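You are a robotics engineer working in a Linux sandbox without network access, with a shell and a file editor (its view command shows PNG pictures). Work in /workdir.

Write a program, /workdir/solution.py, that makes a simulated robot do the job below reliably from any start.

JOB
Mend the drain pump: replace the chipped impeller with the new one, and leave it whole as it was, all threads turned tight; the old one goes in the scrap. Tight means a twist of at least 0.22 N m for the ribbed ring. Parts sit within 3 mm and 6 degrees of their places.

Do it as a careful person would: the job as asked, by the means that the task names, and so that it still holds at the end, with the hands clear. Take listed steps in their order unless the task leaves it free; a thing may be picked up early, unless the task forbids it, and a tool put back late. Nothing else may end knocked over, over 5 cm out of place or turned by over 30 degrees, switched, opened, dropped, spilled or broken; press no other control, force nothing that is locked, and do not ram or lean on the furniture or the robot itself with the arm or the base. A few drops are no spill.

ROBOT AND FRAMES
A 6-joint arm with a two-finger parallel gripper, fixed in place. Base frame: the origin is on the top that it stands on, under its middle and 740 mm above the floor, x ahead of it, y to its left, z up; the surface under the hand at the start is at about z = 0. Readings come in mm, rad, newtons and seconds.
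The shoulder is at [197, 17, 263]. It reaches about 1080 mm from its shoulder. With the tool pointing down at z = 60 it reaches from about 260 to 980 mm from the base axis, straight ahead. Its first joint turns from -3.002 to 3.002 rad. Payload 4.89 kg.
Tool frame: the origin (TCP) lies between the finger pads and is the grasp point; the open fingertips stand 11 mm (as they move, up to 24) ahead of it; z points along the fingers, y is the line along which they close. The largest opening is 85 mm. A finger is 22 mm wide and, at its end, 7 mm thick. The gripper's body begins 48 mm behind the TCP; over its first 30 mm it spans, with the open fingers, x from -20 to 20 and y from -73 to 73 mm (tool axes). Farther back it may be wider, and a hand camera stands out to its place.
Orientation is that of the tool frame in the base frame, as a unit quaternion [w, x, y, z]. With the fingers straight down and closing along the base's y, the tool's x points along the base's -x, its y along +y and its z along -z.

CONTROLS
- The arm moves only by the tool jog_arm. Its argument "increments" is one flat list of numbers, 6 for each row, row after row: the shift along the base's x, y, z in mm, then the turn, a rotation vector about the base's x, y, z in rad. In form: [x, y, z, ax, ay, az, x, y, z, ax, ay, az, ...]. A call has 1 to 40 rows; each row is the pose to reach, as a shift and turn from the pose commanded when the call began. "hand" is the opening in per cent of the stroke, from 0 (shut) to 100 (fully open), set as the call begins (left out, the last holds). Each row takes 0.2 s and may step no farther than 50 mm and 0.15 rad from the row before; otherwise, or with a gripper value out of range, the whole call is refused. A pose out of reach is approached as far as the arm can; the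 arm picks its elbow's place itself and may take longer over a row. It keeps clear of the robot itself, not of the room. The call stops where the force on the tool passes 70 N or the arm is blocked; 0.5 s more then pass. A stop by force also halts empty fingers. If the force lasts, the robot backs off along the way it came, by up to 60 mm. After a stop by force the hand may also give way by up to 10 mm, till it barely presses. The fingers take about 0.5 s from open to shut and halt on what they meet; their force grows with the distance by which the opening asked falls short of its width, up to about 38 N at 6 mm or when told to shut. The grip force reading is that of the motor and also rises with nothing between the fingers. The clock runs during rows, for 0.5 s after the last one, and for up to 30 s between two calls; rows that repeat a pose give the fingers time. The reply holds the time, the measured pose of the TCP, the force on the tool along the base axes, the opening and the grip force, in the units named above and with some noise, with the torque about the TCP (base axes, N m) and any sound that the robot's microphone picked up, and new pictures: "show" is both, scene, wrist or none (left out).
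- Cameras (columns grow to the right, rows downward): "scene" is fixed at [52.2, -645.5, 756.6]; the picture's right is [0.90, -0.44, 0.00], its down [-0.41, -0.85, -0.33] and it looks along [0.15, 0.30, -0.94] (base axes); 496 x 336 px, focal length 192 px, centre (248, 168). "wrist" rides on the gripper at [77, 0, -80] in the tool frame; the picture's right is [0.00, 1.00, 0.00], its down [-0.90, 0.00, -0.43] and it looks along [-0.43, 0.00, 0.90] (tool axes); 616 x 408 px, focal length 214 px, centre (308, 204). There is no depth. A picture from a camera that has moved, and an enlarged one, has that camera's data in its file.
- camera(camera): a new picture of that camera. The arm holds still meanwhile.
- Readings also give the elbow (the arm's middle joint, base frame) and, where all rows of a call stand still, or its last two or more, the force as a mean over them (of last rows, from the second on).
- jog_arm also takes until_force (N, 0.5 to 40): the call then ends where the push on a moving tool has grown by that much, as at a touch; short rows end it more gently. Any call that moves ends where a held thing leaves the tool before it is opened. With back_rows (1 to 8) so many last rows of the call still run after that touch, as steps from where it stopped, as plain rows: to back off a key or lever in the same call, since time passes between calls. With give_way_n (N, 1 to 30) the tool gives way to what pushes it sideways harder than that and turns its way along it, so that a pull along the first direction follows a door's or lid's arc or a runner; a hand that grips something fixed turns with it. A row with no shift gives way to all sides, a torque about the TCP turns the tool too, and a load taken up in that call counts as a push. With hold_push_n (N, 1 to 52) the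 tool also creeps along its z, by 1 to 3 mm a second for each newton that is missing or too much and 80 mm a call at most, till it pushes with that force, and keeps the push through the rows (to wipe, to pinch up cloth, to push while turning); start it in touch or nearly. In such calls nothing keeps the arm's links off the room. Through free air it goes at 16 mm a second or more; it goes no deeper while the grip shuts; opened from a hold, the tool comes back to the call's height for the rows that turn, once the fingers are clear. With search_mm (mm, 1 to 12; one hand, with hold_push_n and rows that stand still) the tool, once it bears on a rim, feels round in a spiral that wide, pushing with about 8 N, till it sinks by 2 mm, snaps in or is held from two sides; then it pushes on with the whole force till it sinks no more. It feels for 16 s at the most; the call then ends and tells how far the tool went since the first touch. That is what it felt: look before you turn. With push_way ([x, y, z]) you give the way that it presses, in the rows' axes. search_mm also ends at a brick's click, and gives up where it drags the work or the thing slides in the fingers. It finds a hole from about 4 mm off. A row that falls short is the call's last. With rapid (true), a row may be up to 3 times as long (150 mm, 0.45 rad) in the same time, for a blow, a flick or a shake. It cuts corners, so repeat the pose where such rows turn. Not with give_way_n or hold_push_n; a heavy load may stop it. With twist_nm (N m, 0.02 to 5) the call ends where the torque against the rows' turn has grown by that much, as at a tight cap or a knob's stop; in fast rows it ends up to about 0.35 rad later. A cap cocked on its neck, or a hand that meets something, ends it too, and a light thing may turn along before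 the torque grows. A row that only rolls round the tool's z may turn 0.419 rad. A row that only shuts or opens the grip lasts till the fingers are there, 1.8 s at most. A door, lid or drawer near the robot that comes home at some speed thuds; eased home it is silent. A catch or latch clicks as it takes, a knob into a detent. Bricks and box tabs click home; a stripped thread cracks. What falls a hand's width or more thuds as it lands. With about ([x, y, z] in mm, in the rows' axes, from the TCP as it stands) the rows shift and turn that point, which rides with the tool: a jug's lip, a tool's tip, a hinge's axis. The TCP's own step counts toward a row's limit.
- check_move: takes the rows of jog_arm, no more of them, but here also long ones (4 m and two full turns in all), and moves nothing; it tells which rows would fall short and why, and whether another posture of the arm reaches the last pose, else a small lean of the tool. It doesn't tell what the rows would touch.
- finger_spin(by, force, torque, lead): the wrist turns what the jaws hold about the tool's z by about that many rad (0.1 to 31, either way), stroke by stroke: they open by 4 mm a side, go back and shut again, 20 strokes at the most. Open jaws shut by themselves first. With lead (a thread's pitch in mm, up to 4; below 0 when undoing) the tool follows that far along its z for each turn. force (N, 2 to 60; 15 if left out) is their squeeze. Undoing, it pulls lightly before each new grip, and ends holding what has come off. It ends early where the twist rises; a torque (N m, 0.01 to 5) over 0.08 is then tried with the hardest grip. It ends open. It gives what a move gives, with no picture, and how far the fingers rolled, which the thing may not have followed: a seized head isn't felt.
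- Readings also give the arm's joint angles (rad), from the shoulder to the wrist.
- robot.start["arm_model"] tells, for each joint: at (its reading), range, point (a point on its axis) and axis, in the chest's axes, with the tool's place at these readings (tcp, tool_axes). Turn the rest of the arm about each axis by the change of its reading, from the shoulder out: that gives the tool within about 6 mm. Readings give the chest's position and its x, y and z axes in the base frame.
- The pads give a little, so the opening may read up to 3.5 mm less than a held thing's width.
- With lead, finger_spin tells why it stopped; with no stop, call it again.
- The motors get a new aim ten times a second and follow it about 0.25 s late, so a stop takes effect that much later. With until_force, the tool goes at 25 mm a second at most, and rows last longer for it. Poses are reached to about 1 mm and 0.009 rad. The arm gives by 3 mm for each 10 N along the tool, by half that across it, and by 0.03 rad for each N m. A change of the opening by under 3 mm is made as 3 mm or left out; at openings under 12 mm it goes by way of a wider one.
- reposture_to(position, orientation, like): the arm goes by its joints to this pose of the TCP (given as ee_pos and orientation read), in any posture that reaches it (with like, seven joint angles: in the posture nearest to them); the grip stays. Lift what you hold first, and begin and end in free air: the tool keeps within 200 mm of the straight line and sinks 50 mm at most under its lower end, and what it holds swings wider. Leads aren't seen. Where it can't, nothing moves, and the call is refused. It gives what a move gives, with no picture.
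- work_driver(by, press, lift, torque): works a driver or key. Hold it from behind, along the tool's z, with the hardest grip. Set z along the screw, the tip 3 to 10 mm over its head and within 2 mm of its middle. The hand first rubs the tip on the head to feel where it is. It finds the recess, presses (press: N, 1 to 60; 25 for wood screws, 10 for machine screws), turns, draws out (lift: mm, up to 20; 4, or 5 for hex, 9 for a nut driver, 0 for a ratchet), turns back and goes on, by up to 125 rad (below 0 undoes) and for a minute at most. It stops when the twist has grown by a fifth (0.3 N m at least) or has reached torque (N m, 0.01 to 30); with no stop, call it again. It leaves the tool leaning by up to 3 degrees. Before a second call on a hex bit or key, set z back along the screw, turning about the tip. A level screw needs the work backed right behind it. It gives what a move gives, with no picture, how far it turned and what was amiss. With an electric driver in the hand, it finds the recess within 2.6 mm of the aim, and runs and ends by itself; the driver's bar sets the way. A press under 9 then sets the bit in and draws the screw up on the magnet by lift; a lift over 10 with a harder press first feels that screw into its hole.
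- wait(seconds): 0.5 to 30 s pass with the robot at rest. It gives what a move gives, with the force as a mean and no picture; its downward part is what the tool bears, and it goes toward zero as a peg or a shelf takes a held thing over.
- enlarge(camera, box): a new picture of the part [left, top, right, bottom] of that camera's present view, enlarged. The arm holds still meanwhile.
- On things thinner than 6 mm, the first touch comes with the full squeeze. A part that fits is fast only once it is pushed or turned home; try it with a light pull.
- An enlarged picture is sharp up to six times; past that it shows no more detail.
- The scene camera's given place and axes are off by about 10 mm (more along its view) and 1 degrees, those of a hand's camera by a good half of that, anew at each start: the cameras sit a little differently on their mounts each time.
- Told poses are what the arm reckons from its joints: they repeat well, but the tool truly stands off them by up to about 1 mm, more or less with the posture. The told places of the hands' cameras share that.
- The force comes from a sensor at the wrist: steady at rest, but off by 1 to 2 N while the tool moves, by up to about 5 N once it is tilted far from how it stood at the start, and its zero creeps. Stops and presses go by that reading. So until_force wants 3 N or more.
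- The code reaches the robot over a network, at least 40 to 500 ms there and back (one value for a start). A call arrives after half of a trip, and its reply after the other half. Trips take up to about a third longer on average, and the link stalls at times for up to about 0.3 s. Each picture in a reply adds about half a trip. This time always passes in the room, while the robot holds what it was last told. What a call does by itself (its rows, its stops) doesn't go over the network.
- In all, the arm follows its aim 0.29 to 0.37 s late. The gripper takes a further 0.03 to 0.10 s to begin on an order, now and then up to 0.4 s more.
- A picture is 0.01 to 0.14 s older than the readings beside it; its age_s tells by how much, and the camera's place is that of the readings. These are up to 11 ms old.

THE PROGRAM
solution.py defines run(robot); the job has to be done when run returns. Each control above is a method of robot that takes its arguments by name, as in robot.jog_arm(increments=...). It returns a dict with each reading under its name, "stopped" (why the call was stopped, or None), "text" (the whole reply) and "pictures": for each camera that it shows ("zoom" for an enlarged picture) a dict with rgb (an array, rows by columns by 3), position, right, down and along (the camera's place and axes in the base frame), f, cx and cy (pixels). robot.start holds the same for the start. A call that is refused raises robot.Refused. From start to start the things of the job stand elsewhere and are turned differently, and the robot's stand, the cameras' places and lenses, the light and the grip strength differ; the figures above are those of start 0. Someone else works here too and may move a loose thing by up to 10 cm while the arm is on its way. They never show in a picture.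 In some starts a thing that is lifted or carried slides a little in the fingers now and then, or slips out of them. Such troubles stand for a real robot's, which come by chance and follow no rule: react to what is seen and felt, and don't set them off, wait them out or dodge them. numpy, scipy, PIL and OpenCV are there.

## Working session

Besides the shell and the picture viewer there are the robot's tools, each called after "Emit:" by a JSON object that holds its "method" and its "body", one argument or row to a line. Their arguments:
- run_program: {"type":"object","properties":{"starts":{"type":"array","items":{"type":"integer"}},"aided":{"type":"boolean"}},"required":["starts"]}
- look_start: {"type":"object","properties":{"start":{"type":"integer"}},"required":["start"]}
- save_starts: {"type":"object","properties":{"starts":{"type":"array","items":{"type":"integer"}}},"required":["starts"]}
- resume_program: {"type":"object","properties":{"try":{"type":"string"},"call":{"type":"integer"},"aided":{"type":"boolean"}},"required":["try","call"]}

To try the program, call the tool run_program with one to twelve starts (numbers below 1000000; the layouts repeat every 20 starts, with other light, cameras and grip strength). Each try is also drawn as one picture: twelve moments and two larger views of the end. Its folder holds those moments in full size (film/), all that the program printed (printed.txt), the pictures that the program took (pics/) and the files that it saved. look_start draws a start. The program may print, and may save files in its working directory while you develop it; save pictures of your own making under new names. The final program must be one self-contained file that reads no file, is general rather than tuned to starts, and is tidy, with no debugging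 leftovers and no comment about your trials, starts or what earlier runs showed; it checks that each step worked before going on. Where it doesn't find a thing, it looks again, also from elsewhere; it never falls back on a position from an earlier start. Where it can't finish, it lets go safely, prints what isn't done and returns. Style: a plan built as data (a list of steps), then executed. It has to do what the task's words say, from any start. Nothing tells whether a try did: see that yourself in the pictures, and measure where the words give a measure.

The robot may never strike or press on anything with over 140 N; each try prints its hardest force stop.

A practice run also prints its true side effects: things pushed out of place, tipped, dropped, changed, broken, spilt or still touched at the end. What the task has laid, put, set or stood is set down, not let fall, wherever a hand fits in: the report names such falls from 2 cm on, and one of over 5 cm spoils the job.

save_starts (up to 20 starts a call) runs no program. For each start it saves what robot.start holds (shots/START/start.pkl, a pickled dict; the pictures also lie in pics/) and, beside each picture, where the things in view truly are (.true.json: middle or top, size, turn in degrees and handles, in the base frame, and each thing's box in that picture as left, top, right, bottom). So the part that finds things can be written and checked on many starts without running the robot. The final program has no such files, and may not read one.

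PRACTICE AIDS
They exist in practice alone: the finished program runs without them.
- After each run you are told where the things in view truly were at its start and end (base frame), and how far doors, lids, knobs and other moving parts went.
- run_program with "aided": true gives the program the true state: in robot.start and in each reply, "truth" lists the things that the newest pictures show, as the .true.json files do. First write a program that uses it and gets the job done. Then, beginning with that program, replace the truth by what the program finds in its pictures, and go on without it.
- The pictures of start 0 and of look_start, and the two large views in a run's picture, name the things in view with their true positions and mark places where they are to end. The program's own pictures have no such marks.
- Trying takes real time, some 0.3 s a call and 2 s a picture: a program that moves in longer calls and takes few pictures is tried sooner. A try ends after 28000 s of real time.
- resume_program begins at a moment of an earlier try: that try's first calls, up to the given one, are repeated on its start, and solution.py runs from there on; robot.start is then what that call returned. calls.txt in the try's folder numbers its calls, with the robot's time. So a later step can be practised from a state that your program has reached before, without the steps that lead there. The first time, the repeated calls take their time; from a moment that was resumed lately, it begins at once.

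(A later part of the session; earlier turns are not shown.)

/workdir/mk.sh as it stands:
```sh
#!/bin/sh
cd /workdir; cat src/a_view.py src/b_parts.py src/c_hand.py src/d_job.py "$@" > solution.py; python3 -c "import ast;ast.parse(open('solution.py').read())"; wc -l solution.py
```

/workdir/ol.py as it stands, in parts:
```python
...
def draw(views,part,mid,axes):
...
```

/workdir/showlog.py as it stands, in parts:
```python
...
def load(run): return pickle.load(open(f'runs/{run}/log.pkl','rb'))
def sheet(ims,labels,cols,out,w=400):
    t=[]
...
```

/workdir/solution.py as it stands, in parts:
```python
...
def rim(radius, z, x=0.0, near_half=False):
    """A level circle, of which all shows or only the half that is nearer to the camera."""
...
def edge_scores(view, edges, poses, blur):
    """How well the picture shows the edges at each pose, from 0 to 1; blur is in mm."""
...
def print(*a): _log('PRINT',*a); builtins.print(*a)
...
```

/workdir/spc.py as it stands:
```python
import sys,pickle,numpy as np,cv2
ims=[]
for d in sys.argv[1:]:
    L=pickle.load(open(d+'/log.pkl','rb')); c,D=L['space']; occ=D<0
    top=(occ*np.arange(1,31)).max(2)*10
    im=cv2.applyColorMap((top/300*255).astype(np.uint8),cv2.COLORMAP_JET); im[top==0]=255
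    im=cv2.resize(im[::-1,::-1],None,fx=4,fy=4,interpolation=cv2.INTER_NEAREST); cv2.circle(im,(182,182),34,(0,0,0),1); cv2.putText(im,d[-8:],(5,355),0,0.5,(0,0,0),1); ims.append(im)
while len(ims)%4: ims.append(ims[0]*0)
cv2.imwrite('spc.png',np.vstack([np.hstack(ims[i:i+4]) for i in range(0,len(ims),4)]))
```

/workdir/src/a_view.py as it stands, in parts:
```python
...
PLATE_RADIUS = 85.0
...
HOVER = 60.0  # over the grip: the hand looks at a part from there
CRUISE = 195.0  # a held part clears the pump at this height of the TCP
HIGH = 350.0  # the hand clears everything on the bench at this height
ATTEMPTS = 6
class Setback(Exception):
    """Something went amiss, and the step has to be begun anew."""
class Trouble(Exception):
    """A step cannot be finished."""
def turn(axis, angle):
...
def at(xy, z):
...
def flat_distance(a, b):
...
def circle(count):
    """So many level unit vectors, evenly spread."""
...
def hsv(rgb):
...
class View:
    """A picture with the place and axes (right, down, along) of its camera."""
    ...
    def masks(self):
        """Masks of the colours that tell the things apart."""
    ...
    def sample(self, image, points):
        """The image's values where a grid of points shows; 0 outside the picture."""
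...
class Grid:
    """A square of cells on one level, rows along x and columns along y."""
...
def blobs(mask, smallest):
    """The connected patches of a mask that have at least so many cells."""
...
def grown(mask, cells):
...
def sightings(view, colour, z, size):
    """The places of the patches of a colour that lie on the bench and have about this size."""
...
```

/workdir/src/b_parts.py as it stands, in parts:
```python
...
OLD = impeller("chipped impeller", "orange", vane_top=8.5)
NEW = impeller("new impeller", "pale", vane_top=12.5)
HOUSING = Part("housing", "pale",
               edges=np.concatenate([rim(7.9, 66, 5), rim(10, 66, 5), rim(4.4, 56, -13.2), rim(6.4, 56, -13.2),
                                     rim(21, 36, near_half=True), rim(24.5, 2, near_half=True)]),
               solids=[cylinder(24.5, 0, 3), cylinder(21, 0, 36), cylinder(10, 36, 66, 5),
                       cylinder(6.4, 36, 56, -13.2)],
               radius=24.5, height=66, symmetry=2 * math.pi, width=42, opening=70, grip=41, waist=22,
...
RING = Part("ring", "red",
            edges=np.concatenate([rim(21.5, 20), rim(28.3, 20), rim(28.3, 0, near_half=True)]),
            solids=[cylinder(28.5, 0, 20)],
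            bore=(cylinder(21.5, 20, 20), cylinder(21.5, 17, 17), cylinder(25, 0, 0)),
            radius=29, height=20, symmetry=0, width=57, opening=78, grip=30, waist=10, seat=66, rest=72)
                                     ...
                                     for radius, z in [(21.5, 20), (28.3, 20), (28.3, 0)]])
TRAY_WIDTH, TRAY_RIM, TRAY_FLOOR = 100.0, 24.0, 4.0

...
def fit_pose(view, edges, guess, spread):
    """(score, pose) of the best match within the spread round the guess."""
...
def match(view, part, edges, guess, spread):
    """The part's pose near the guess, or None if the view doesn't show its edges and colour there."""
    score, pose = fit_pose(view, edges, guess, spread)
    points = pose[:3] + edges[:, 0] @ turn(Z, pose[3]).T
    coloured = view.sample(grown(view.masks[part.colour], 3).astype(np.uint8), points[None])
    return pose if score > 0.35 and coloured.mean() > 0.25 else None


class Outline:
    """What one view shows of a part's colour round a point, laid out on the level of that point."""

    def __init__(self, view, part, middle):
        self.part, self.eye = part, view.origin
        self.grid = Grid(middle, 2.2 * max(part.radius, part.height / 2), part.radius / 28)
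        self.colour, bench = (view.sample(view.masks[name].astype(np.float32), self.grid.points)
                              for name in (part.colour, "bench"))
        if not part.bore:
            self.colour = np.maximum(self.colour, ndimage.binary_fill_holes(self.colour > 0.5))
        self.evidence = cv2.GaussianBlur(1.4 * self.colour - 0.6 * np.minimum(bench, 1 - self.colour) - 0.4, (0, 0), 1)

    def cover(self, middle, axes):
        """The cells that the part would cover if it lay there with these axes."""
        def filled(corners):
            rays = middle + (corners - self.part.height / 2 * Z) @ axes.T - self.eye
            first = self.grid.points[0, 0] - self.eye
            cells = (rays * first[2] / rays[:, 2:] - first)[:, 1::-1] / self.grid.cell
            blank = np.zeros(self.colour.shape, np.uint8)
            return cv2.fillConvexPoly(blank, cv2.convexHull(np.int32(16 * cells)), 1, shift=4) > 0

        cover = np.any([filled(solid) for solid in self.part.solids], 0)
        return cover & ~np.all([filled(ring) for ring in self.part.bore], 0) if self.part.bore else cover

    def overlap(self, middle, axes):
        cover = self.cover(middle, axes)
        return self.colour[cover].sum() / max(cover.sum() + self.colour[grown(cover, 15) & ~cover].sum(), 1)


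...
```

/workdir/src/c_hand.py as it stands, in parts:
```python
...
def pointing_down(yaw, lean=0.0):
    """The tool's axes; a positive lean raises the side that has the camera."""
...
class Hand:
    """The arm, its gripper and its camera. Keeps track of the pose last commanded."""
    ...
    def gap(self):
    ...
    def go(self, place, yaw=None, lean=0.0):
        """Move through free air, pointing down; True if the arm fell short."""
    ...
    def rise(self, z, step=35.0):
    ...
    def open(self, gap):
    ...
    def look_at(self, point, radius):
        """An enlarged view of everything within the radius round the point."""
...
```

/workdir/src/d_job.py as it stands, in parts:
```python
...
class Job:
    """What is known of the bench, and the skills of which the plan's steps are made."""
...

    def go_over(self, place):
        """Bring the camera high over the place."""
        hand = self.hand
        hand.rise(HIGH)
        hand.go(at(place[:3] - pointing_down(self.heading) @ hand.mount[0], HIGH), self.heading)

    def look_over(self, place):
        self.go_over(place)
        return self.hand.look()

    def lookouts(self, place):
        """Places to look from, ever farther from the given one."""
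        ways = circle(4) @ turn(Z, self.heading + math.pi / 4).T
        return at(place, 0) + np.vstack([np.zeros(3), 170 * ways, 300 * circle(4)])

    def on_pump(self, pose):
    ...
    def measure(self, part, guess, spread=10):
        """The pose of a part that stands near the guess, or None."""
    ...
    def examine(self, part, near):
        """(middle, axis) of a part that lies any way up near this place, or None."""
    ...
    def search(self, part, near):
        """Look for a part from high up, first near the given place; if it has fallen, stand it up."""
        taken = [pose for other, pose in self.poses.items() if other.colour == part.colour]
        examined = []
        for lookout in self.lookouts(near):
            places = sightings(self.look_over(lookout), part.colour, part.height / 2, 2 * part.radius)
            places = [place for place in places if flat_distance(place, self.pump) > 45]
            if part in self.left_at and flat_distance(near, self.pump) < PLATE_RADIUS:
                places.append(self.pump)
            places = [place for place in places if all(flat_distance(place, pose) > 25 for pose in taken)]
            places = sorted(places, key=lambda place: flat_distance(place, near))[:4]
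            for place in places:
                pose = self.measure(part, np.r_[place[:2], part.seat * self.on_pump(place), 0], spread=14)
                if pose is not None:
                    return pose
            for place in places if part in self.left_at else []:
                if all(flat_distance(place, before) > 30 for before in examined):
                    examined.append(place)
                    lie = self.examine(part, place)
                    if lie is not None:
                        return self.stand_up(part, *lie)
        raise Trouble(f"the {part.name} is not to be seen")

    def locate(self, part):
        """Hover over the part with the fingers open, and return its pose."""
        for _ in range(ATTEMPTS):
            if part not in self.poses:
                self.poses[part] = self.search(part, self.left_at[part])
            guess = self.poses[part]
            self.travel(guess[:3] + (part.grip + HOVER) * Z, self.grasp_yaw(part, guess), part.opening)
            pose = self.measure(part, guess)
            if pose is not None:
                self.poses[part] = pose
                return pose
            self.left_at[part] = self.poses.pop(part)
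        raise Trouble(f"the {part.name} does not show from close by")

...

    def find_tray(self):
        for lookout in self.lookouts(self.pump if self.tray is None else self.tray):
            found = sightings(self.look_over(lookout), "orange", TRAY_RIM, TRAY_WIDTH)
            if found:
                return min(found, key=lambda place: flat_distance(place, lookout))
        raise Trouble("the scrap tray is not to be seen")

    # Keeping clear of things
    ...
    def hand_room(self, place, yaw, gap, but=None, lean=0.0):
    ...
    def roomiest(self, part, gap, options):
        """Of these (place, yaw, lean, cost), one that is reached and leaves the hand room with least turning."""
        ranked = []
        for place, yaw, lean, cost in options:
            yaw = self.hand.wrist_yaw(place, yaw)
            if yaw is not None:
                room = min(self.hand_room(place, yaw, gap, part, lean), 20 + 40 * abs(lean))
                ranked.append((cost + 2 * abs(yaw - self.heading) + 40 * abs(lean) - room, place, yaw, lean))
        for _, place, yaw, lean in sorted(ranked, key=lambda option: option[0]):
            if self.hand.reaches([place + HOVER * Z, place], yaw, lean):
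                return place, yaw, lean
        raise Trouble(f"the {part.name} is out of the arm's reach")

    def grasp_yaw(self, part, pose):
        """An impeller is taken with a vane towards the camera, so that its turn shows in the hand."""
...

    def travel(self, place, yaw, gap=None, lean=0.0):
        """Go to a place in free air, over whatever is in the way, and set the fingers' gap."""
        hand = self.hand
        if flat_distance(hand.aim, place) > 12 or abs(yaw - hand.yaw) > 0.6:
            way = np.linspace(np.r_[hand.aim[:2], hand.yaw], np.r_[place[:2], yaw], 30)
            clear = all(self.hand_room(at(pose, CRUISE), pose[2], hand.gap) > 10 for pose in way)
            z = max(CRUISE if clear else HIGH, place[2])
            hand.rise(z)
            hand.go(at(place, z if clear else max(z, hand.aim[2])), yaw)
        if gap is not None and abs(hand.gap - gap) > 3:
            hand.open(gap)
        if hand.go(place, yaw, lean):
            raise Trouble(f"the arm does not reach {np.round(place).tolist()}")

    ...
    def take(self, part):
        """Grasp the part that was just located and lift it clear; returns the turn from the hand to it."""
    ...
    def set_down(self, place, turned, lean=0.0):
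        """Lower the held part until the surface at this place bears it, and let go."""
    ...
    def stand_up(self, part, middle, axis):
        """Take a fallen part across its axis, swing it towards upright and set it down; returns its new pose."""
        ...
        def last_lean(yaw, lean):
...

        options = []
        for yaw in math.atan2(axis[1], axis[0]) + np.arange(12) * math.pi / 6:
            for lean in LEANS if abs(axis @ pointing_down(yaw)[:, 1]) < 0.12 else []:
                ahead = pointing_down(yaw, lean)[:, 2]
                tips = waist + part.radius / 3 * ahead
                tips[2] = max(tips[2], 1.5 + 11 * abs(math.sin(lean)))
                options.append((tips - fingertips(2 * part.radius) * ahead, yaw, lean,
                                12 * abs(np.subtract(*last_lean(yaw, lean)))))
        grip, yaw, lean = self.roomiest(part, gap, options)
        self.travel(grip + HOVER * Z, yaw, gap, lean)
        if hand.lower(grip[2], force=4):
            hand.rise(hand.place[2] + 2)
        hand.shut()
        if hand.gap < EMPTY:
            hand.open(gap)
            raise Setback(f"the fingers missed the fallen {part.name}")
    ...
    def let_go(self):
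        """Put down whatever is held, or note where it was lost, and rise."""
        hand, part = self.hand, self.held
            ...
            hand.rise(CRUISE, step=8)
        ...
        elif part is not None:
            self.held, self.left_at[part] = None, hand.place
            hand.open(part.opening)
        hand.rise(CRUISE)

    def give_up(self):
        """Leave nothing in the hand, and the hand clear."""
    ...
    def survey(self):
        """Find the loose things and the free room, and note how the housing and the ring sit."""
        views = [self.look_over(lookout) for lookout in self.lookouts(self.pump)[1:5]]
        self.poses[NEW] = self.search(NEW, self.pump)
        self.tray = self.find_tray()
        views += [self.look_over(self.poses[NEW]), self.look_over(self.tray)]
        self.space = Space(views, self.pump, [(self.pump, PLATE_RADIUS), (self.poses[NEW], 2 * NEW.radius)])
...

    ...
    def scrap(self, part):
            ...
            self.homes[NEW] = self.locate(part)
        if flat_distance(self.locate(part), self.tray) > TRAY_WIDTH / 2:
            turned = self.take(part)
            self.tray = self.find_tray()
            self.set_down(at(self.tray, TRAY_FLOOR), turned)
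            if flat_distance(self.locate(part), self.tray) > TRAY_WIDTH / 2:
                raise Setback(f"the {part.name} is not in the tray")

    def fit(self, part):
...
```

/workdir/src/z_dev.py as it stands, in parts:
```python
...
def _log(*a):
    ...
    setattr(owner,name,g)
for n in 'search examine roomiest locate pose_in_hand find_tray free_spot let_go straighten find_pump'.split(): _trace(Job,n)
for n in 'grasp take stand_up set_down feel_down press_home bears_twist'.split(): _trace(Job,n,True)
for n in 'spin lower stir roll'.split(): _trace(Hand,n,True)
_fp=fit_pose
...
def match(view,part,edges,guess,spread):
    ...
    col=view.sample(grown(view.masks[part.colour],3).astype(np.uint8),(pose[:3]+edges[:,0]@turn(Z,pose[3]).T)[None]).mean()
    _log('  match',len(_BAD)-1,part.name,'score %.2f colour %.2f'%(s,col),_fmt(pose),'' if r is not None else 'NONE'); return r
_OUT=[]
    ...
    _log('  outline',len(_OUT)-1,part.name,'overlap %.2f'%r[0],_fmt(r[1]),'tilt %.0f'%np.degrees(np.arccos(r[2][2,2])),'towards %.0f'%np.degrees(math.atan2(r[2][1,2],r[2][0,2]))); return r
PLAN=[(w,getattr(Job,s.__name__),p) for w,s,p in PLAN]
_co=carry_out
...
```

```bash
cd /workdir && sed -n '/===== lay/,$p' runs/022_start101/dev.txt | grep -v "roomiest\| grasp \| lower (" | cut -c1-170 | head -90
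cat > olshow.py <<'E'
import sys,pickle
from ol import *
ims=[];lab=[]
for d in sys.argv[1:]:
    d,_,sel=d.partition(':')
    for i,(vs,name,near,(s,m,a)) in enumerate(pickle.load(open(d+'/log.pkl','rb'))['outlines']):
        if sel and str(i) not in sel.split(','): continue
        part={p.name:p for p in (OLD,NEW,RING,HOUSING)}[name]
        ims+=draw([View(*v) for v in vs],part,m,a); lab+=['%s %d %.2f'%(d[-3:],i,s),'tilt %.0f'%np.degrees(np.arccos(a[2,2])),'z %.0f'%m[2],'']
showlog.sheet(ims,lab,8,'/tmp/s.png',w=190)
E
python3 olshow.py runs/022_start101
```

```text
 200 ===== lay (ring)
 210    match 7 ring score 0.72 colour 0.93 [394.72, -398.85, 0.0, -1.04] 
 210 locate (ring)  -> [394.72, -398.85, 0.0, -1.04]
 218     match 8 ring score 0.75 colour 0.98 [395.02, -399.09, 0.0, -1.04] 
 222 take (ring)  -> -1.04 | tcp [395.2, -398.6, 60.0] yaw -0.00 gap 56.8 Fz -1.0 Tz -0.01
 222 free_spot (ring)  -> [394.92, -399.41, 0.0]
 249     match 9 ring score 0.56 colour 1.00 [373.1, -398.79, 0.0, 0.0] 
 249  search (ring,[394.4, -399.7, 45.1])  -> [373.1, -398.79, 0.0, 0.0]
 253    match 10 ring score 0.45 colour 0.84 [372.93, -398.66, 0.0, 0.0] 
 253 locate (ring)  -> [372.93, -398.66, 0.0, 0.0]
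 255    match 11 ring score 0.44 colour 0.87 [372.99, -398.55, 0.0, 0.0] 
 255 locate (ring)  -> [372.99, -398.55, 0.0, 0.0]
 263     match 12 ring score 0.46 colour 0.87 [373.2, -398.79, 0.0, 0.0] 
 267 take (ring)  -> 0.00 | tcp [372.6, -398.7, 59.8] yaw -0.00 gap 56.8 Fz -1.7 Tz -0.01
 267 free_spot (ring)  -> [394.92, -399.41, 0.0]
 295     match 13 ring score 0.45 colour 0.89 [453.89, -398.81, 0.0, 0.0] 
 295  search (ring,[394.2, -399.6, 120.4])  -> [453.89, -398.81, 0.0, 0.0]
 299    match 14 ring score 0.05 colour 0.02 [450.76, -395.19, 0.0, 0.0] NONE
 303     match 15 ring score 0.43 colour 0.80 [529.96, -368.8, 0.0, 0.0] 
 303  search (ring,[453.89, -398.81, 0.0, 0.0])  -> [529.96, -368.8, 0.0, 0.0]
 308    match 16 ring score 0.44 colour 0.85 [530.18, -367.69, 0.0, 0.0] 
 308 locate (ring)  -> [530.18, -367.69, 0.0, 0.0]
 308 ===== lay (housing)
 317    match 17 housing score 0.78 colour 0.95 [214.64, -398.38, 0.0, 1.56] 
 317 locate (housing)  -> [214.64, -398.38, 0.0, 1.56]
 326     match 18 housing score 0.64 colour 0.99 [214.85, -398.04, 0.0, 1.56] 
 330 take (housing)  -> 1.57 | tcp [214.7, -398.0, 71.1] yaw -0.01 gap 42.0 Fz -1.0 Tz 0.0
 330 free_spot (housing)  -> [214.92, -399.41, 0.0]
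 335 PRINT Setback: stopped in row 12: the held thing left the tool; the commanded pose is now the measured one
 337 let_go ()  -> None
 340     match 19 housing score 0.23 colour 0.80 [114.57, -523.22, 0.0, 2.6] NONE
 352      outline 0 housing overlap 0.98 [108.34, -536.66, 21.1] tilt 97 towards -102
 352   examine (housing,[108.73, -527.56, 0.0])  -> ([108.34, -536.66, 21.1],[-0.21, -0.97, -0.12])
 372    free_spot (housing)  -> [214.92, -399.41, 0.0]
 390    set_down ([214.92, -399.41, 0.0],0.00,-0.52)  -> None | tcp [215.3, -399.0, 101.5] yaw -3.14 gap 70.0 Fz -0.9 Tz -0.06
 390   stand_up (housing,[108.34, -536.66, 21.1],[-0.21, -0.97, -0.12])  -> [208.92, -399.56, 0.0, -3.14] | tcp [215.3, -399.0, 101.5] yaw -3.14 gap 70.0 Fz -0.9 Tz -0.06
 390  search (housing,[214.9, -398.7, 350.1])  -> [208.92, -399.56, 0.0, -3.14]
 401    match 20 housing score 0.15 colour 0.54 [205.29, -408.34, 0.0, -5.32] NONE
 406     match 21 housing score 0.29 colour 0.80 [171.46, -394.73, 0.0, -2.7] NONE
 419      outline 1 housing overlap 0.95 [180.16, -403.7, 21.47] tilt 104 towards 178
 419   examine (housing,[181.91, -402.74, 0.0])  -> ([180.16, -403.7, 21.47],[-0.97, 0.04, -0.25])
 439    free_spot (housing)  -> [214.92, -399.41, 0.0]
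 455    set_down ([214.92, -399.41, 0.0],0.00,0.87)  -> None | tcp [213.8, -399.5, 98.6] yaw 0.52 gap 70.4 Fz 0.4 Tz -0.17
 455   stand_up (housing,[180.16, -403.7, 21.47],[-0.97, 0.04, -0.25])  -> [205.35, -405.07, 0.0, 0.52] | tcp [213.8, -399.5, 98.6] yaw 0.52 gap 70.4 Fz 0.4 Tz -0.17
 455  search (housing,[208.92, -399.56, 0.0, -3.14])  -> [205.35, -405.07, 0.0, 0.52]
 458    match 22 housing score 0.18 colour 0.84 [202.14, -403.83, 0.0, 2.85] NONE
 463     match 23 housing score 0.26 colour 0.70 [182.7, -419.39, 0.0, -0.35] NONE
 476      outline 2 housing overlap 0.96 [193.24, -409.43, 21.4] tilt 96 towards -150
 476   examine (housing,[193.29, -408.58, 0.0])  -> ([193.24, -409.43, 21.4],[-0.86, -0.5, -0.11])
 496    free_spot (housing)  -> [214.92, -399.41, 0.0]
 508    set_down ([214.92, -399.41, 0.0],0.00,0.87)  -> None | tcp [214.2, -399.4, 90.0] yaw 0.52 gap 70.8 Fz -0.3 Tz -0.16
 508   stand_up (housing,[193.24, -409.43, 21.4],[-0.86, -0.5, -0.11])  -> [206.09, -404.49, 0.0, 0.52] | tcp [214.2, -399.4, 90.0] yaw 0.52 gap 70.8 Fz -0.3 Tz -0.16
 508  search (housing,[205.35, -405.07, 0.0, 0.52])  -> [206.09, -404.49, 0.0, 0.52]
 511    match 24 housing score 0.17 colour 0.84 [203.33, -399.23, 0.0, 2.89] NONE
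 516     match 25 housing score 0.27 colour 0.79 [200.88, -412.23, 0.0, 0.3] NONE
 516     match 26 housing score 0.16 colour 0.16 [276.68, -578.18, 0.0, 0.33] NONE
 531      outline 3 housing overlap 0.96 [194.07, -404.46, 21.96] tilt 96 towards -149
 531   examine (housing,[195.06, -404.42, 0.0])  -> ([194.07, -404.46, 21.96],[-0.85, -0.52, -0.1])
 550    free_spot (housing)  -> [214.92, -399.41, 0.0]
 562    set_down ([214.92, -399.41, 0.0],0.00,0.87)  -> None | tcp [215.6, -399.2, 90.5] yaw 0.52 gap 70.4 Fz -0.1 Tz -0.18
 562   stand_up (housing,[194.07, -404.46, 21.96],[-0.85, -0.52, -0.1])  -> [206.22, -404.62, 0.0, 0.52] | tcp [215.6, -399.2, 90.5] yaw 0.52 gap 70.4 Fz -0.1 Tz -0.18
 562  search (housing,[206.09, -404.49, 0.0, 0.52])  -> [206.22, -404.62, 0.0, 0.52]
 566    match 27 housing score 0.17 colour 0.84 [200.11, -396.65, 0.0, -1.42] NONE
 572     match 28 housing score 0.26 colour 0.80 [203.61, -417.39, 0.0, 0.29] NONE
 572     match 29 housing score 0.25 colour 0.23 [270.89, -556.95, 0.0, 1.91] NONE
 588      outline 4 housing overlap 0.96 [197.46, -409.66, 21.27] tilt 96 towards -149
 588   examine (housing,[197.81, -409.65, 0.0])  -> ([197.46, -409.66, 21.27],[-0.86, -0.51, -0.1])
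 607    free_spot (housing)  -> [214.92, -399.41, 0.0]
 619    set_down ([214.92, -399.41, 0.0],0.00,0.87)  -> None | tcp [214.6, -398.2, 90.0] yaw 0.52 gap 70.4 Fz -0.1 Tz -0.17
 619   stand_up (housing,[197.46, -409.66, 21.27],[-0.86, -0.51, -0.1])  -> [206.32, -403.6, 0.0, 0.52] | tcp [214.6, -398.2, 90.0] yaw 0.52 gap 70.4 Fz -0.1 Tz -0.17
 619  search (housing,[206.22, -404.62, 0.0, 0.52])  -> [206.32, -403.6, 0.0, 0.52]
 622    match 30 housing score 0.18 colour 0.82 [198.94, -397.3, 0.0, -1.31] NONE
 627     match 31 housing score 0.25 colour 0.84 [201.99, -415.49, 0.0, 0.4] NONE
 638      outline 5 housing overlap 0.97 [196.6, -409.25, 21.12] tilt 96 towards -150
 638   examine (housing,[196.67, -408.51, 0.0])  -> ([196.6, -409.25, 21.12],[-0.86, -0.5, -0.1])
 657    free_spot (housing)  -> [214.92, -399.41, 0.0]
 670    set_down ([214.92, -399.41, 0.0],0.00,0.87)  -> None | tcp [215.0, -399.6, 89.7] yaw 0.53 gap 70.4 Fz 0.0 Tz -0.17
 670   stand_up (housing,[196.6, -409.25, 21.12],[-0.86, -0.5, -0.1])  -> [206.49, -404.33, 0.0, 0.53] | tcp [215.0, -399.6, 89.7] yaw 0.53 gap 70.4 Fz 0.0 Tz -0.17
 670  search (housing,[206.32, -403.6, 0.0, 0.52])  -> [206.49, -404.33, 0.0, 0.53]
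 672    match 32 housing score 0.19 colour 0.85 [205.5, -403.27, 0.0, 2.88] NONE
 672 locate (housing) RAISES Trouble('the housing does not show from close by')
 672 PRINT Could not lay: the housing does not show from close by
 672 PRINT Not done: lay; lay; pull the chipped impeller off and put it in the scrap; push the new impeller on; put the housing back; put the ring back; turn the ring tig
 675 let_go ()  -> None
```

View /tmp/s.png

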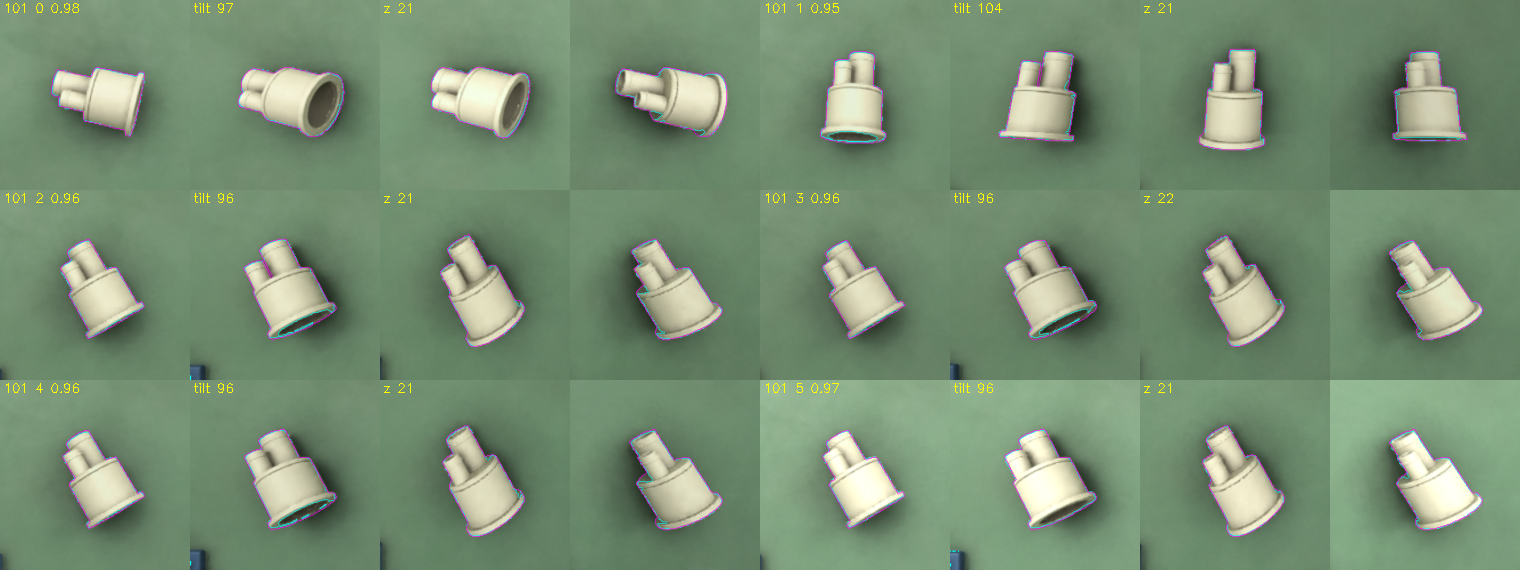

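```bash
cd /workdir && python3 -c "
import pickle,showlog
L=pickle.load(open('runs/022_start101/log.pkl','rb'))['fits']
ids=[7,8,9,10,12,13,15,16]
showlog.sheet([L[i][0]['rgb'] for i in ids],[str(i) for i in ids],4,'/tmp/s.png',w=380)
L=pickle.load(open('runs/021_start101/log.pkl','rb'))['fits']
showlog.sheet([L[i][0]['rgb'] for i in (9,11)],['9','11'],2,'/tmp/t.png',w=380)"
```

```text
(no output)
```

View /tmp/s.png

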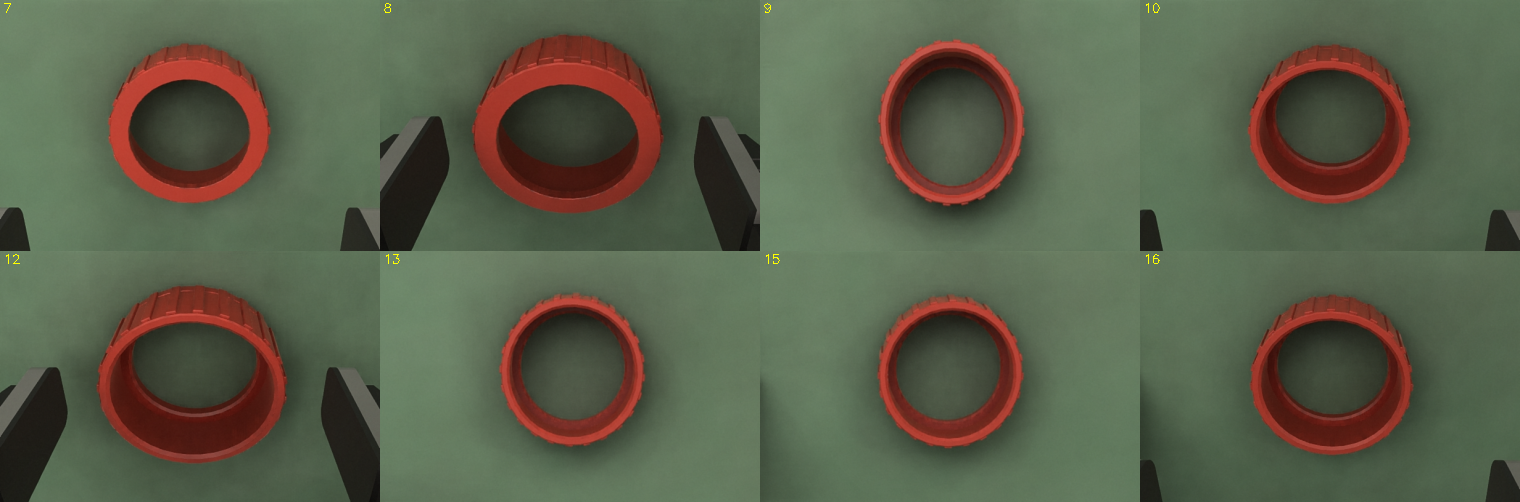

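View /tmp/t.png

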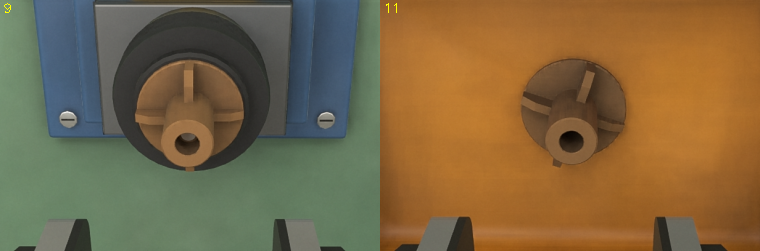

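```bash
cd /workdir && cat > sub.py <<'E'
def sub(p,pairs):
    s=open(p).read()
    for a,b in pairs:
        assert s.count(a)==1,(p,a,s.count(a))
        s=s.replace(a,b)
    open(p,'w').write(s)
E
python3 - <<'E'
import pickle,glob,numpy as np
from solution import *
import solution
up=[];dn=[]
for d in glob.glob('runs/02[012]_*/log.pkl'):
    for i,(pic,me,tint,edges,guess,spread,(s,pose)) in enumerate(pickle.load(open(d,'rb'))['fits']):
        if s>0.35 and (len(edges) in (len(RING.edges),) and abs(edges[0,0,0]-21.5)<0.01):
            v=View(pic,me,tint); a=[edge_scores(v,rim(r,20,near_half=True),pose[None],0.3)[0] for r in (21.5,25)]
            (dn if '022' in d and i>=9 else up).append(np.round(a+[pose[2]],2))
up=np.array(up);print(len(up),up[np.argsort(up[:,0]-up[:,1])[:6]].tolist()); print(np.array(dn).tolist())
E
python3 spc.py runs/022_start101
```

```text
88 [[0.65, 0.07, 65.76], [0.72, 0.09, 66.51], [0.73, 0.1, 70.67], [0.7, 0.06, 66.82], [0.71, 0.06, 64.91], [0.7, 0.05, 65.96]]
[[0.71, nan, 0.0], [0.26, 0.8, 0.0], [0.21, 0.81, 0.0], [0.19, 0.76, 0.0], [0.67, 0.8, 0.0], [0.32, 0.8, 0.0], [0.22, 0.82, 0.0]]/workdir/solution.py:369: RuntimeWarning: invalid value encountered in divide
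  scores.append((shows * step / (step + 0.03)).sum(1) / shows.sum(1))
```

View /workdir/spc.png

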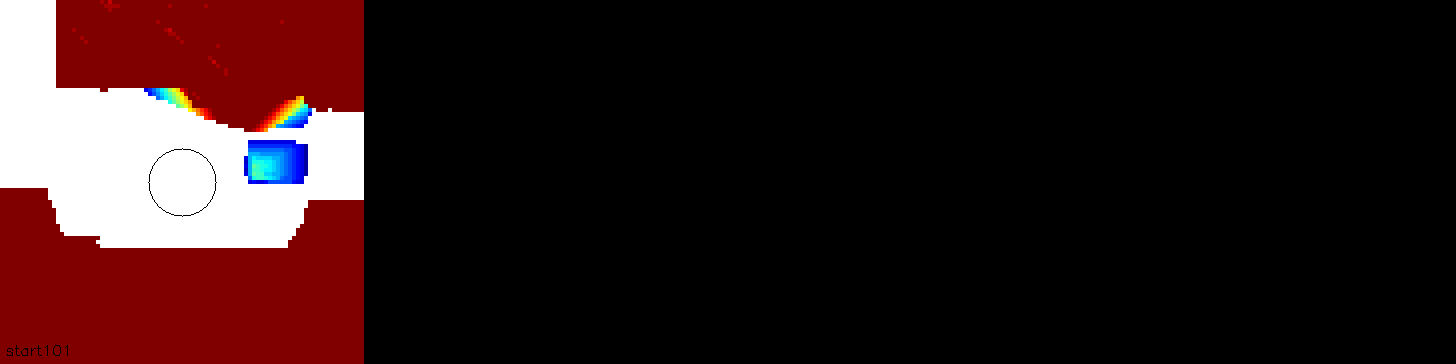

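```bash
cd /workdir && python3 - <<'E'
from sub import sub
sub('src/b_parts.py',[
('.sum(1) / shows.sum(1))','.sum(1) / (shows.sum(1) + 1e-6))'),
('''    score, pose = fit_pose(view, edges, guess, spread)
    points =''','''    score, pose = fit_pose(view, edges, guess, spread)
    if part is RING and edge_scores(view, RING_MOUTH, pose[None], 0.3)[0] > 0.4:
        return None
    points ='''),
('''TRAY_WIDTH, TRAY_RIM''','''RING_MOUTH = rim(25, 20)  # shows only if the ring lies upside down
TRAY_WIDTH, TRAY_RIM'''),
('''class Outline:''','''def lies_in_tray(view, tray):
    """Whether something of an impeller's size, and duller than the tray, lies in it."""
    grid = Grid(at(tray, TRAY_RIM / 2), TRAY_WIDTH, 1.0)
    orange = ndimage.binary_fill_holes(view.sample(view.masks["orange"].astype(np.uint8), grid.points))
    inside = grown(~grown(~orange, 22), 17)
    sat = hsv(view.sample(view.rgb, grid.points))[1]
    return inside.any() and bool(blobs(inside & (sat < 0.87 * np.median(sat[inside])), 200))


class Outline:'''),
])
sub('src/d_job.py',[
('''    def go_over(self, place):
        """Bring the camera high over the place."""
        hand = self.hand
        hand.rise(HIGH)
        hand.go(at(place[:3] - pointing_down(self.heading) @ hand.mount[0], HIGH), self.heading)
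''','''    def go_over(self, place, z=HIGH):
        """Bring the camera over the place, with the TCP at this height at least."""
        self.cross(at(place[:3] - pointing_down(self.heading) @ self.hand.mount[0], z), self.heading)
'''),
('''    def look_over(self, place):
        self.go_over(place)
''','''    def look_over(self, place, z=HIGH):
        self.go_over(place, z)
'''),
('''            places = [place for place in places if flat_distance(place, self.pump) > 45]
            if part in self.left_at and flat_distance(near, self.pump) < PLATE_RADIUS:
                places.append(self.pump)
            places = [place for place in places if all(flat_distance(place, pose) > 25 for pose in taken)]
            places = sorted(places, key=lambda place: flat_distance(place, near))[:4]
            for place in places:
                pose = self.measure(part, np.r_[place[:2], part.seat * self.on_pump(place), 0], spread=14)
                if pose is not None:
                    return pose
            for place in places if part in self.left_at else []:
                if all(flat_distance(place, before) > 30 for before in examined):
                    examined.append(place)
                    lie = self.examine(part, place)
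                    if lie is not None:
                        return self.stand_up(part, *lie)
''','''            places = [place for place in places if flat_distance(place, self.pump) > 45
                      and all(flat_distance(place, pose) > 25 for pose in taken)]
            places = sorted(places, key=lambda place: flat_distance(place, near))[:4]
            for place in places:
                pose = self.measure(part, np.r_[place, 0], spread=14)
                if pose is not None:
                    return pose
            for place in places + [self.pump] if part in self.left_at else []:
                if all(flat_distance(place, before) > 30 for before in examined):
                    examined.append(place)
                    lie = self.examine(part, place)
                    if lie is not None:
                        return self.stand_up(part, *lie)
'''),
('''        for _ in range(ATTEMPTS):
            if part not in self.poses:
                self.poses[part] = self.search(part, self.left_at[part])
            guess = self.poses[part]
            self.travel(guess[:3] + (part.grip + HOVER) * Z, self.grasp_yaw(part, guess), part.opening)
            pose = self.measure(part, guess)
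            if pose is not None:
                self.poses[part] = pose
                return pose
            self.left_at[part] = self.poses.pop(part)
        raise''','''        for _ in range(ATTEMPTS):
            if part not in self.poses:
                self.poses[part] = self.search(part, self.left_at[part])
            guess = self.poses[part]
            self.travel(guess[:3] + (part.grip + HOVER) * Z, self.grasp_yaw(part, guess), part.opening)
            pose = self.measure(part, guess)
            if pose is not None:
                self.poses[part] = pose
                return pose
            self.left_at[part] = self.poses.pop(part)
        raise'''),
('''    def find_tray(self):
        for lookout in self.lookouts(self.pump if self.tray is None else self.tray):
            found = sightings(self.look_over(lookout), "orange", TRAY_RIM, TRAY_WIDTH)
            if found:
                return min(found, key=lambda place: flat_distance(place, lookout))
        raise Trouble("the scrap tray is not to be seen")
''','''    def find_tray(self, near, z=HIGH):
        """Look for the tray, first over the given place and from this height."""
        for lookout, height in [(near, z)] + [(lookout, HIGH) for lookout in self.lookouts(near)[1:]]:
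            found = sightings(self.look_over(lookout, height), "orange", TRAY_RIM, TRAY_WIDTH)
            if found:
                return min(found, key=lambda place: flat_distance(place, near))
        raise Trouble("the scrap tray is not to be seen")

    def is_scrapped(self):
        self.tray = self.find_tray(self.tray)
        return lies_in_tray(self.hand.look_at(self.tray, TRAY_WIDTH), self.tray)
'''),
('''                room = min(self.hand_room(place, yaw, gap, part, lean), 20 + 40 * abs(lean))
                ranked.append((cost + 2 * abs(yaw - self.heading) + 40 * abs(lean) - room, place, yaw, lean))
''','''                room = min(self.hand_room(place, yaw, gap, part, lean), 20)
                ranked.append((cost + 2 * abs(yaw - self.heading) - room, place, yaw, lean))
'''),
('''    def travel(self, place, yaw, gap=None, lean=0.0):
        """Go to a place in free air, over whatever is in the way, and set the fingers' gap."""
        hand = self.hand
        if flat_distance(hand.aim, place) > 12 or abs(yaw - hand.yaw) > 0.6:
            way = np.linspace(np.r_[hand.aim[:2], hand.yaw], np.r_[place[:2], yaw], 30)
            clear = all(self.hand_room(at(pose, CRUISE), pose[2], hand.gap) > 10 for pose in way)
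            z = max(CRUISE if clear else HIGH, place[2])
            hand.rise(z)
            hand.go(at(place, z if clear else max(z, hand.aim[2])), yaw)
''','''    def cross(self, place, yaw):
        """Go to the place or over it, no higher than the things in the way demand."""
        hand = self.hand
        z = max(CRUISE, place[2])
        way = np.linspace(np.r_[hand.aim[:2], hand.yaw], np.r_[place[:2], yaw], 30)
        while z < HIGH and any(self.hand_room(at(pose, z), pose[2], hand.gap) < 10 for pose in way):
            z += 25
        hand.rise(z)
        hand.go(at(place, z), yaw)

    def travel(self, place, yaw, gap=None, lean=0.0):
        """Go to a place in free air, over whatever is in the way, and set the fingers' gap."""
        hand = self.hand
        if flat_distance(hand.aim, place) > 12 or abs(yaw - hand.yaw) > 0.6:
            self.cross(place, yaw)
'''),
('''                                12 * abs(np.subtract(*last_lean(yaw, lean)))))''','''                                25 * abs(np.subtract(*last_lean(yaw, lean))) + 5 * abs(lean)))'''),
('''            self.held, self.left_at[part] = None, hand.place
            hand.open(part.opening)
''','''            self.held, self.left_at[part] = None, hand.place
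            if flat_distance(hand.place, self.pump) < PLATE_RADIUS:
                self.poses[part] = np.r_[self.pump[:2], part.seat + 30, self.heading]
            hand.open(part.opening)
'''),
('''        views = [self.look_over(lookout) for lookout in self.lookouts(self.pump)[1:5]]
        self.poses[NEW] = self.search(NEW, self.pump)
        self.tray = self.find_tray()
''','''        views = [self.look_over(lookout) for lookout in self.lookouts(self.pump)[1:6]]
        self.poses[NEW] = self.search(NEW, self.pump)
        self.tray = self.find_tray(self.pump)
'''),
('''        ways = circle(4) @ turn(Z, self.heading + math.pi / 4).T
        return at(place, 0) + np.vstack([np.zeros(3), 170 * ways, 300 * circle(4)])''',
'''        ways = np.vstack([np.zeros(3), 170 * circle(8)[1::2], -300 * circle(4)])
        return at(place, 0) + ways @ turn(Z, self.heading).T'''),
('''        if flat_distance(self.locate(part), self.tray) > TRAY_WIDTH / 2:
            turned = self.take(part)
            self.tray = self.find_tray()
            self.set_down(at(self.tray, TRAY_FLOOR), turned)
            if flat_distance(self.locate(part), self.tray) > TRAY_WIDTH / 2:
                raise Setback(f"the {part.name} is not in the tray")
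''','''        elif self.is_scrapped() or flat_distance(self.locate(part), self.tray) < TRAY_WIDTH / 2:
            return
        turned = self.take(part)
        self.tray = self.find_tray(self.tray, CRUISE)
        self.set_down(at(self.tray, TRAY_FLOOR), turned)
        if not self.is_scrapped():
            raise Setback(f"the {part.name} does not show in the tray")
'''),
])
sub('src/z_dev.py',[("'search examine roomiest locate","'search examine is_scrapped locate"),
("PLAN=[(w,","""_lt=lies_in_tray
def lies_in_tray(view,tray):
    grid = Grid(at(tray, TRAY_RIM / 2), TRAY_WIDTH, 1.0)
    orange = ndimage.binary_fill_holes(view.sample(view.masks["orange"].astype(np.uint8), grid.points))
    inside = grown(~grown(~orange, 22), 17); sat = hsv(view.sample(view.rgb, grid.points))[1]; m=np.median(sat[inside])
    _log('  tray sat %.2f inside %d'%(m,inside.sum()),[max([0]+[int(b.sum()) for b in blobs(inside&(sat<f*m),1)]) for f in (0.75,0.8,0.87,0.92)]); return _lt(view,tray)
PLAN=[(w,"""),
("    _log('  match',","    _log('  match',*(['mouth %.2f'%edge_scores(view,RING_MOUTH,pose[None],0.3)[0]] if part is RING else []),"),
("for n in 'spin lower stir roll'.split()","for n in 'spin stir roll'.split()"),
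])
E
./mk.sh src/y_lay.py src/z_dev.py
```

```text
1221 solution.py
```

Emit:
{"method": "run_program", "body": {
  "starts": [101,103]
}}

```text
start 101: the program ran to its end; ended at 316 s after 326 calls; force stops 0; side effects: none; picture: runs/023_start101/film.png
truly, at the start (base frame, mm): new impeller middle [198.0, -656.0, 12.0], turned 72.0 degrees; pump housing middle [305.0, -550.0, 111.0], turned -90.0 degrees; ribbed ring middle [305.0, -550.0, 76.0], turned -90.0 degrees; scrap top [353.0, -783.0, 4.0], turned -91.0 degrees
truly, at the end (base frame, mm): new impeller middle [198.0, -656.0, 12.0], turned 72.0 degrees; pump housing middle [395.0, -399.0, 33.0], turned -89.0 degrees; ribbed ring middle [253.0, -431.0, 29.0], turned 89.0 degrees; chipped impeller middle [305.0, -550.0, 96.0], turned -90.0 degrees; scrap top [353.0, -783.0, 4.0], turned -91.0 degrees; scrap tray middle [353.0, -783.0, 13.0], turned -91.0 degrees
Setback: the ring has been moved
Could not lay: the arm does not reach [185.0, -429.0, 80.0]
Not done: lay; lay; lay; pull the chipped impeller off and put it in the scrap; push the new impeller on; put the housing back; put the ring back; turn the ring tight; take the hand away

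start 103: the program ran to its end; ended at 241 s after 149 calls; force stops 0; side effects: none; picture: runs/023_start103/film.png
truly, at the start (base frame, mm): new impeller middle [149.0, -558.0, 12.0], turned 122.0 degrees; pump housing middle [255.0, -500.0, 111.0], turned -90.0 degrees; ribbed ring middle [255.0, -500.0, 76.0], turned -90.0 degrees; scrap top [119.0, -666.0, 4.0], turned -165.0 degrees; scrap tray middle [119.0, -666.0, 13.0], turned -165.0 degrees; drain pump leaflet middle [534.0, -632.0, 133.0], turned -69.0 degrees
truly, at the end (base frame, mm): new impeller middle [149.0, -558.0, 12.0], turned 122.0 degrees; pump housing middle [316.0, -651.0, 33.0], turned -90.0 degrees; ribbed ring middle [286.0, -320.0, 10.0], turned -148.0 degrees; chipped impeller middle [255.0, -500.0, 96.0], turned -90.0 degrees; scrap top [119.0, -666.0, 4.0], turned -165.0 degrees
Could not lay: the arm does not reach [284.0, -321.0, 80.0]
Not done: lay; lay; lay; pull the chipped impeller off and put it in the scrap; push the new impeller on; put the housing back; put the ring back; turn the ring tight; take the hand away
```

```bash
cd /workdir && cat > src/y_drop.py <<'E'


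# dev: let go of the carried part at random moments, to exercise the recovery
_S=dict(rng=None,job=None,count=None,drops={})
_take=Job.take
def _take2(self,part):
    if _S['rng'] is None: _S['rng']=np.random.default_rng(int(abs(self.hand.lens['position'][0]*1000+self.hand.lens['rgb'].sum()))+7); _S['job']=self
    key=(part.name,self.on_pump(self.poses[part])); n=_S['drops'].get(key,0)
    _S['count']=None; _S['key']=key
    if n<1: _S['count']=int(_S['rng'].integers(16,36) if key[1] else _S['rng'].integers(3,18))
    return _take(self,part)
Job.take=_take2
_rr=Hand.run_rows
def _rr2(self,poses,**o):
    j=_S['job']
    if j is not None and j.held is not None and _S['count'] is not None and not o and self.aim[2]>20 and np.linalg.norm(poses[-1][0]-self.aim)>8:
        k=_S['count']
        if k<len(poses):
            _S['count']=None; _S['drops'][_S['key']]=_S['drops'].get(_S['key'],0)+1
            if k: _rr(self,poses[:k])
            _rr(self,poses[k:k+3],hand=min(100,100*(self.gap+14)/85)); w=self.place; _rr(self,[(self.aim,self.aim_axes)]*3,hand=0)
            raise Setback('DROP %s at %s'%(j.held.name,np.round(w).tolist()))
        _S['count']-=len(poses)
    if j is not None and j.held is None: _S['count']=_S['count'] if 'hand' in o or True else None
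    return _rr(self,poses,**o)
Hand.run_rows=_rr2
_su=Job.stand_up
def _su2(self,*a):
    _S['count']=None; return _su(self,*a)
Job.stand_up=_su2
E
./mk.sh src/y_drop.py src/z_dev.py
cat > rec.sh <<'E'
#!/bin/sh
for d in "$@"; do echo "## $d"; grep -h "PRINT\|outline\|stand_up\|RAISES\|tray sat" $d/dev.txt | sed 's/| tcp.*//; s/  */ /g' | cut -c1-130; done
E
chmod +x rec.sh
```

```text
1237 solution.py
```

Emit:
{"method": "run_program", "body": {
  "starts": [110,111,112,113]
}}

```text
start 110: the program ran to its end; ended at 348 s after 219 calls; force stops 0; side effects: none; picture: runs/024_start110/film.png
truly, at the start (base frame, mm): new impeller middle [157.0, -589.0, 12.0], turned -3.0 degrees; pump housing middle [305.0, -450.0, 111.0], turned -90.0 degrees; ribbed ring middle [305.0, -450.0, 76.0], turned -90.0 degrees; scrap top [236.0, -790.0, 4.0], turned -83.0 degrees; drain pump leaflet middle [564.0, -441.0, 133.0], turned -80.0 degrees; scrap tray middle [236.0, -790.0, 13.0], turned -83.0 degrees
truly, at the end (base frame, mm): new impeller middle [157.0, -589.0, 12.0], turned -3.0 degrees; pump housing middle [393.0, -292.0, 21.0], turned -43.0 degrees; ribbed ring middle [366.0, -631.0, 10.0], turned -149.0 degrees; chipped impeller middle [305.0, -450.0, 96.0], turned -90.0 degrees; scrap top [236.0, -790.0, 4.0], turned -83.0 degrees
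Setback: DROP housing at [305.0, -450.0, 339.0]
Could not lift the housing off and put it aside: the housing is not to be seen
Not done: lift the housing off and put it aside; pull the chipped impeller off and put it in the scrap; push the new impeller on; put the housing back; put the ring back; turn the ring tight; take the hand away

start 111: the program ran to its end; ended at 435 s after 264 calls; force stops 0; side effects: none; picture: runs/024_start111/film.png
truly, at the start (base frame, mm): new impeller middle [426.0, -552.0, 12.0], turned 150.0 degrees; pump housing middle [305.0, -500.0, 111.0], turned -90.0 degrees; ribbed ring middle [305.0, -500.0, 76.0], turned -90.0 degrees; scrap top [362.0, -854.0, 4.0], turned -68.0 degrees
truly, at the end (base frame, mm): new impeller middle [426.0, -552.0, 12.0], turned 150.0 degrees; pump housing middle [305.0, -500.0, 111.0], turned -90.0 degrees; ribbed ring middle [172.0, -614.0, 10.0], turned 3.0 degrees; scrap top [362.0, -854.0, 4.0], turned -68.0 degrees
Setback: DROP ring at [185.0, -620.0, 195.0]
Could not unscrew the ring and put it aside: the ring does not show from close by
Not done: unscrew the ring and put it aside; lift the housing off and put it aside; pull the chipped impeller off and put it in the scrap; push the new impeller on; put the housing back; put the ring back; turn the ring tight; take the hand away

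start 112: the program ran to its end; ended at 663 s after 734 calls; force stops 0; side effects: none; picture: runs/024_start112/film.png
truly, at the start (base frame, mm): new impeller middle [205.0, -536.0, 12.0], turned -145.0 degrees; pump housing middle [305.0, -550.0, 111.0], turned -90.0 degrees; ribbed ring middle [305.0, -550.0, 76.0], turned -90.0 degrees; scrap top [261.0, -769.0, 4.0], turned -26.0 degrees
truly, at the end (base frame, mm): new impeller middle [-27.0, -326.0, 11.0], turned 45.0 degrees; pump housing middle [215.0, -398.0, 33.0], turned -89.0 degrees; ribbed ring middle [382.0, -428.0, 10.0], turned -114.0 degrees; chipped impeller middle [263.0, -769.0, 16.0], turned -90.0 degrees; scrap top [261.0, -769.0, 4.0], turned -26.0 degrees
Setback: DROP ring at [384.0, -419.0, 195.0]
Setback: DROP housing at [215.0, -400.0, 101.0]
Setback: DROP chipped impeller at [340.0, -766.0, 370.0]
Setback: DROP chipped impeller at [94.0, -639.0, 370.0]
Setback: DROP new impeller at [304.0, -550.0, 194.0]
Could not push the new impeller on: there is no free place on the bench
Not done: push the new impeller on; put the housing back; put the ring back; turn the ring tight; take the hand away

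start 113: the program ran to its end; ended at 330 s after 165 calls; force stops 0; side effects: dp worn on the floor; dp worn was dropped, not set down; picture: runs/024_start113/film.png
truly, at the start (base frame, mm): new impeller middle [392.0, -487.0, 12.0], turned 10.0 degrees; pump housing middle [305.0, -500.0, 111.0], turned -90.0 degrees; ribbed ring middle [305.0, -500.0, 76.0], turned -90.0 degrees; scrap top [204.0, -740.0, 4.0], turned -130.0 degrees
truly, at the end (base frame, mm): new impeller middle [392.0, -487.0, 12.0], turned 10.0 degrees; pump housing middle [127.0, -530.0, 33.0], turned -90.0 degrees; ribbed ring middle [363.0, -402.0, 10.0], turned -121.0 degrees; scrap top [204.0, -740.0, 4.0], turned -130.0 degrees
Setback: DROP ring at [395.0, -350.0, 194.0]
Setback: DROP chipped impeller at [204.0, -740.0, 370.0]
Could not pull the chipped impeller off and put it in the scrap: the chipped impeller is not to be seen
Not done: pull the chipped impeller off and put it in the scrap; push the new impeller on; put the housing back; put the ring back; turn the ring tight; take the hand away
```

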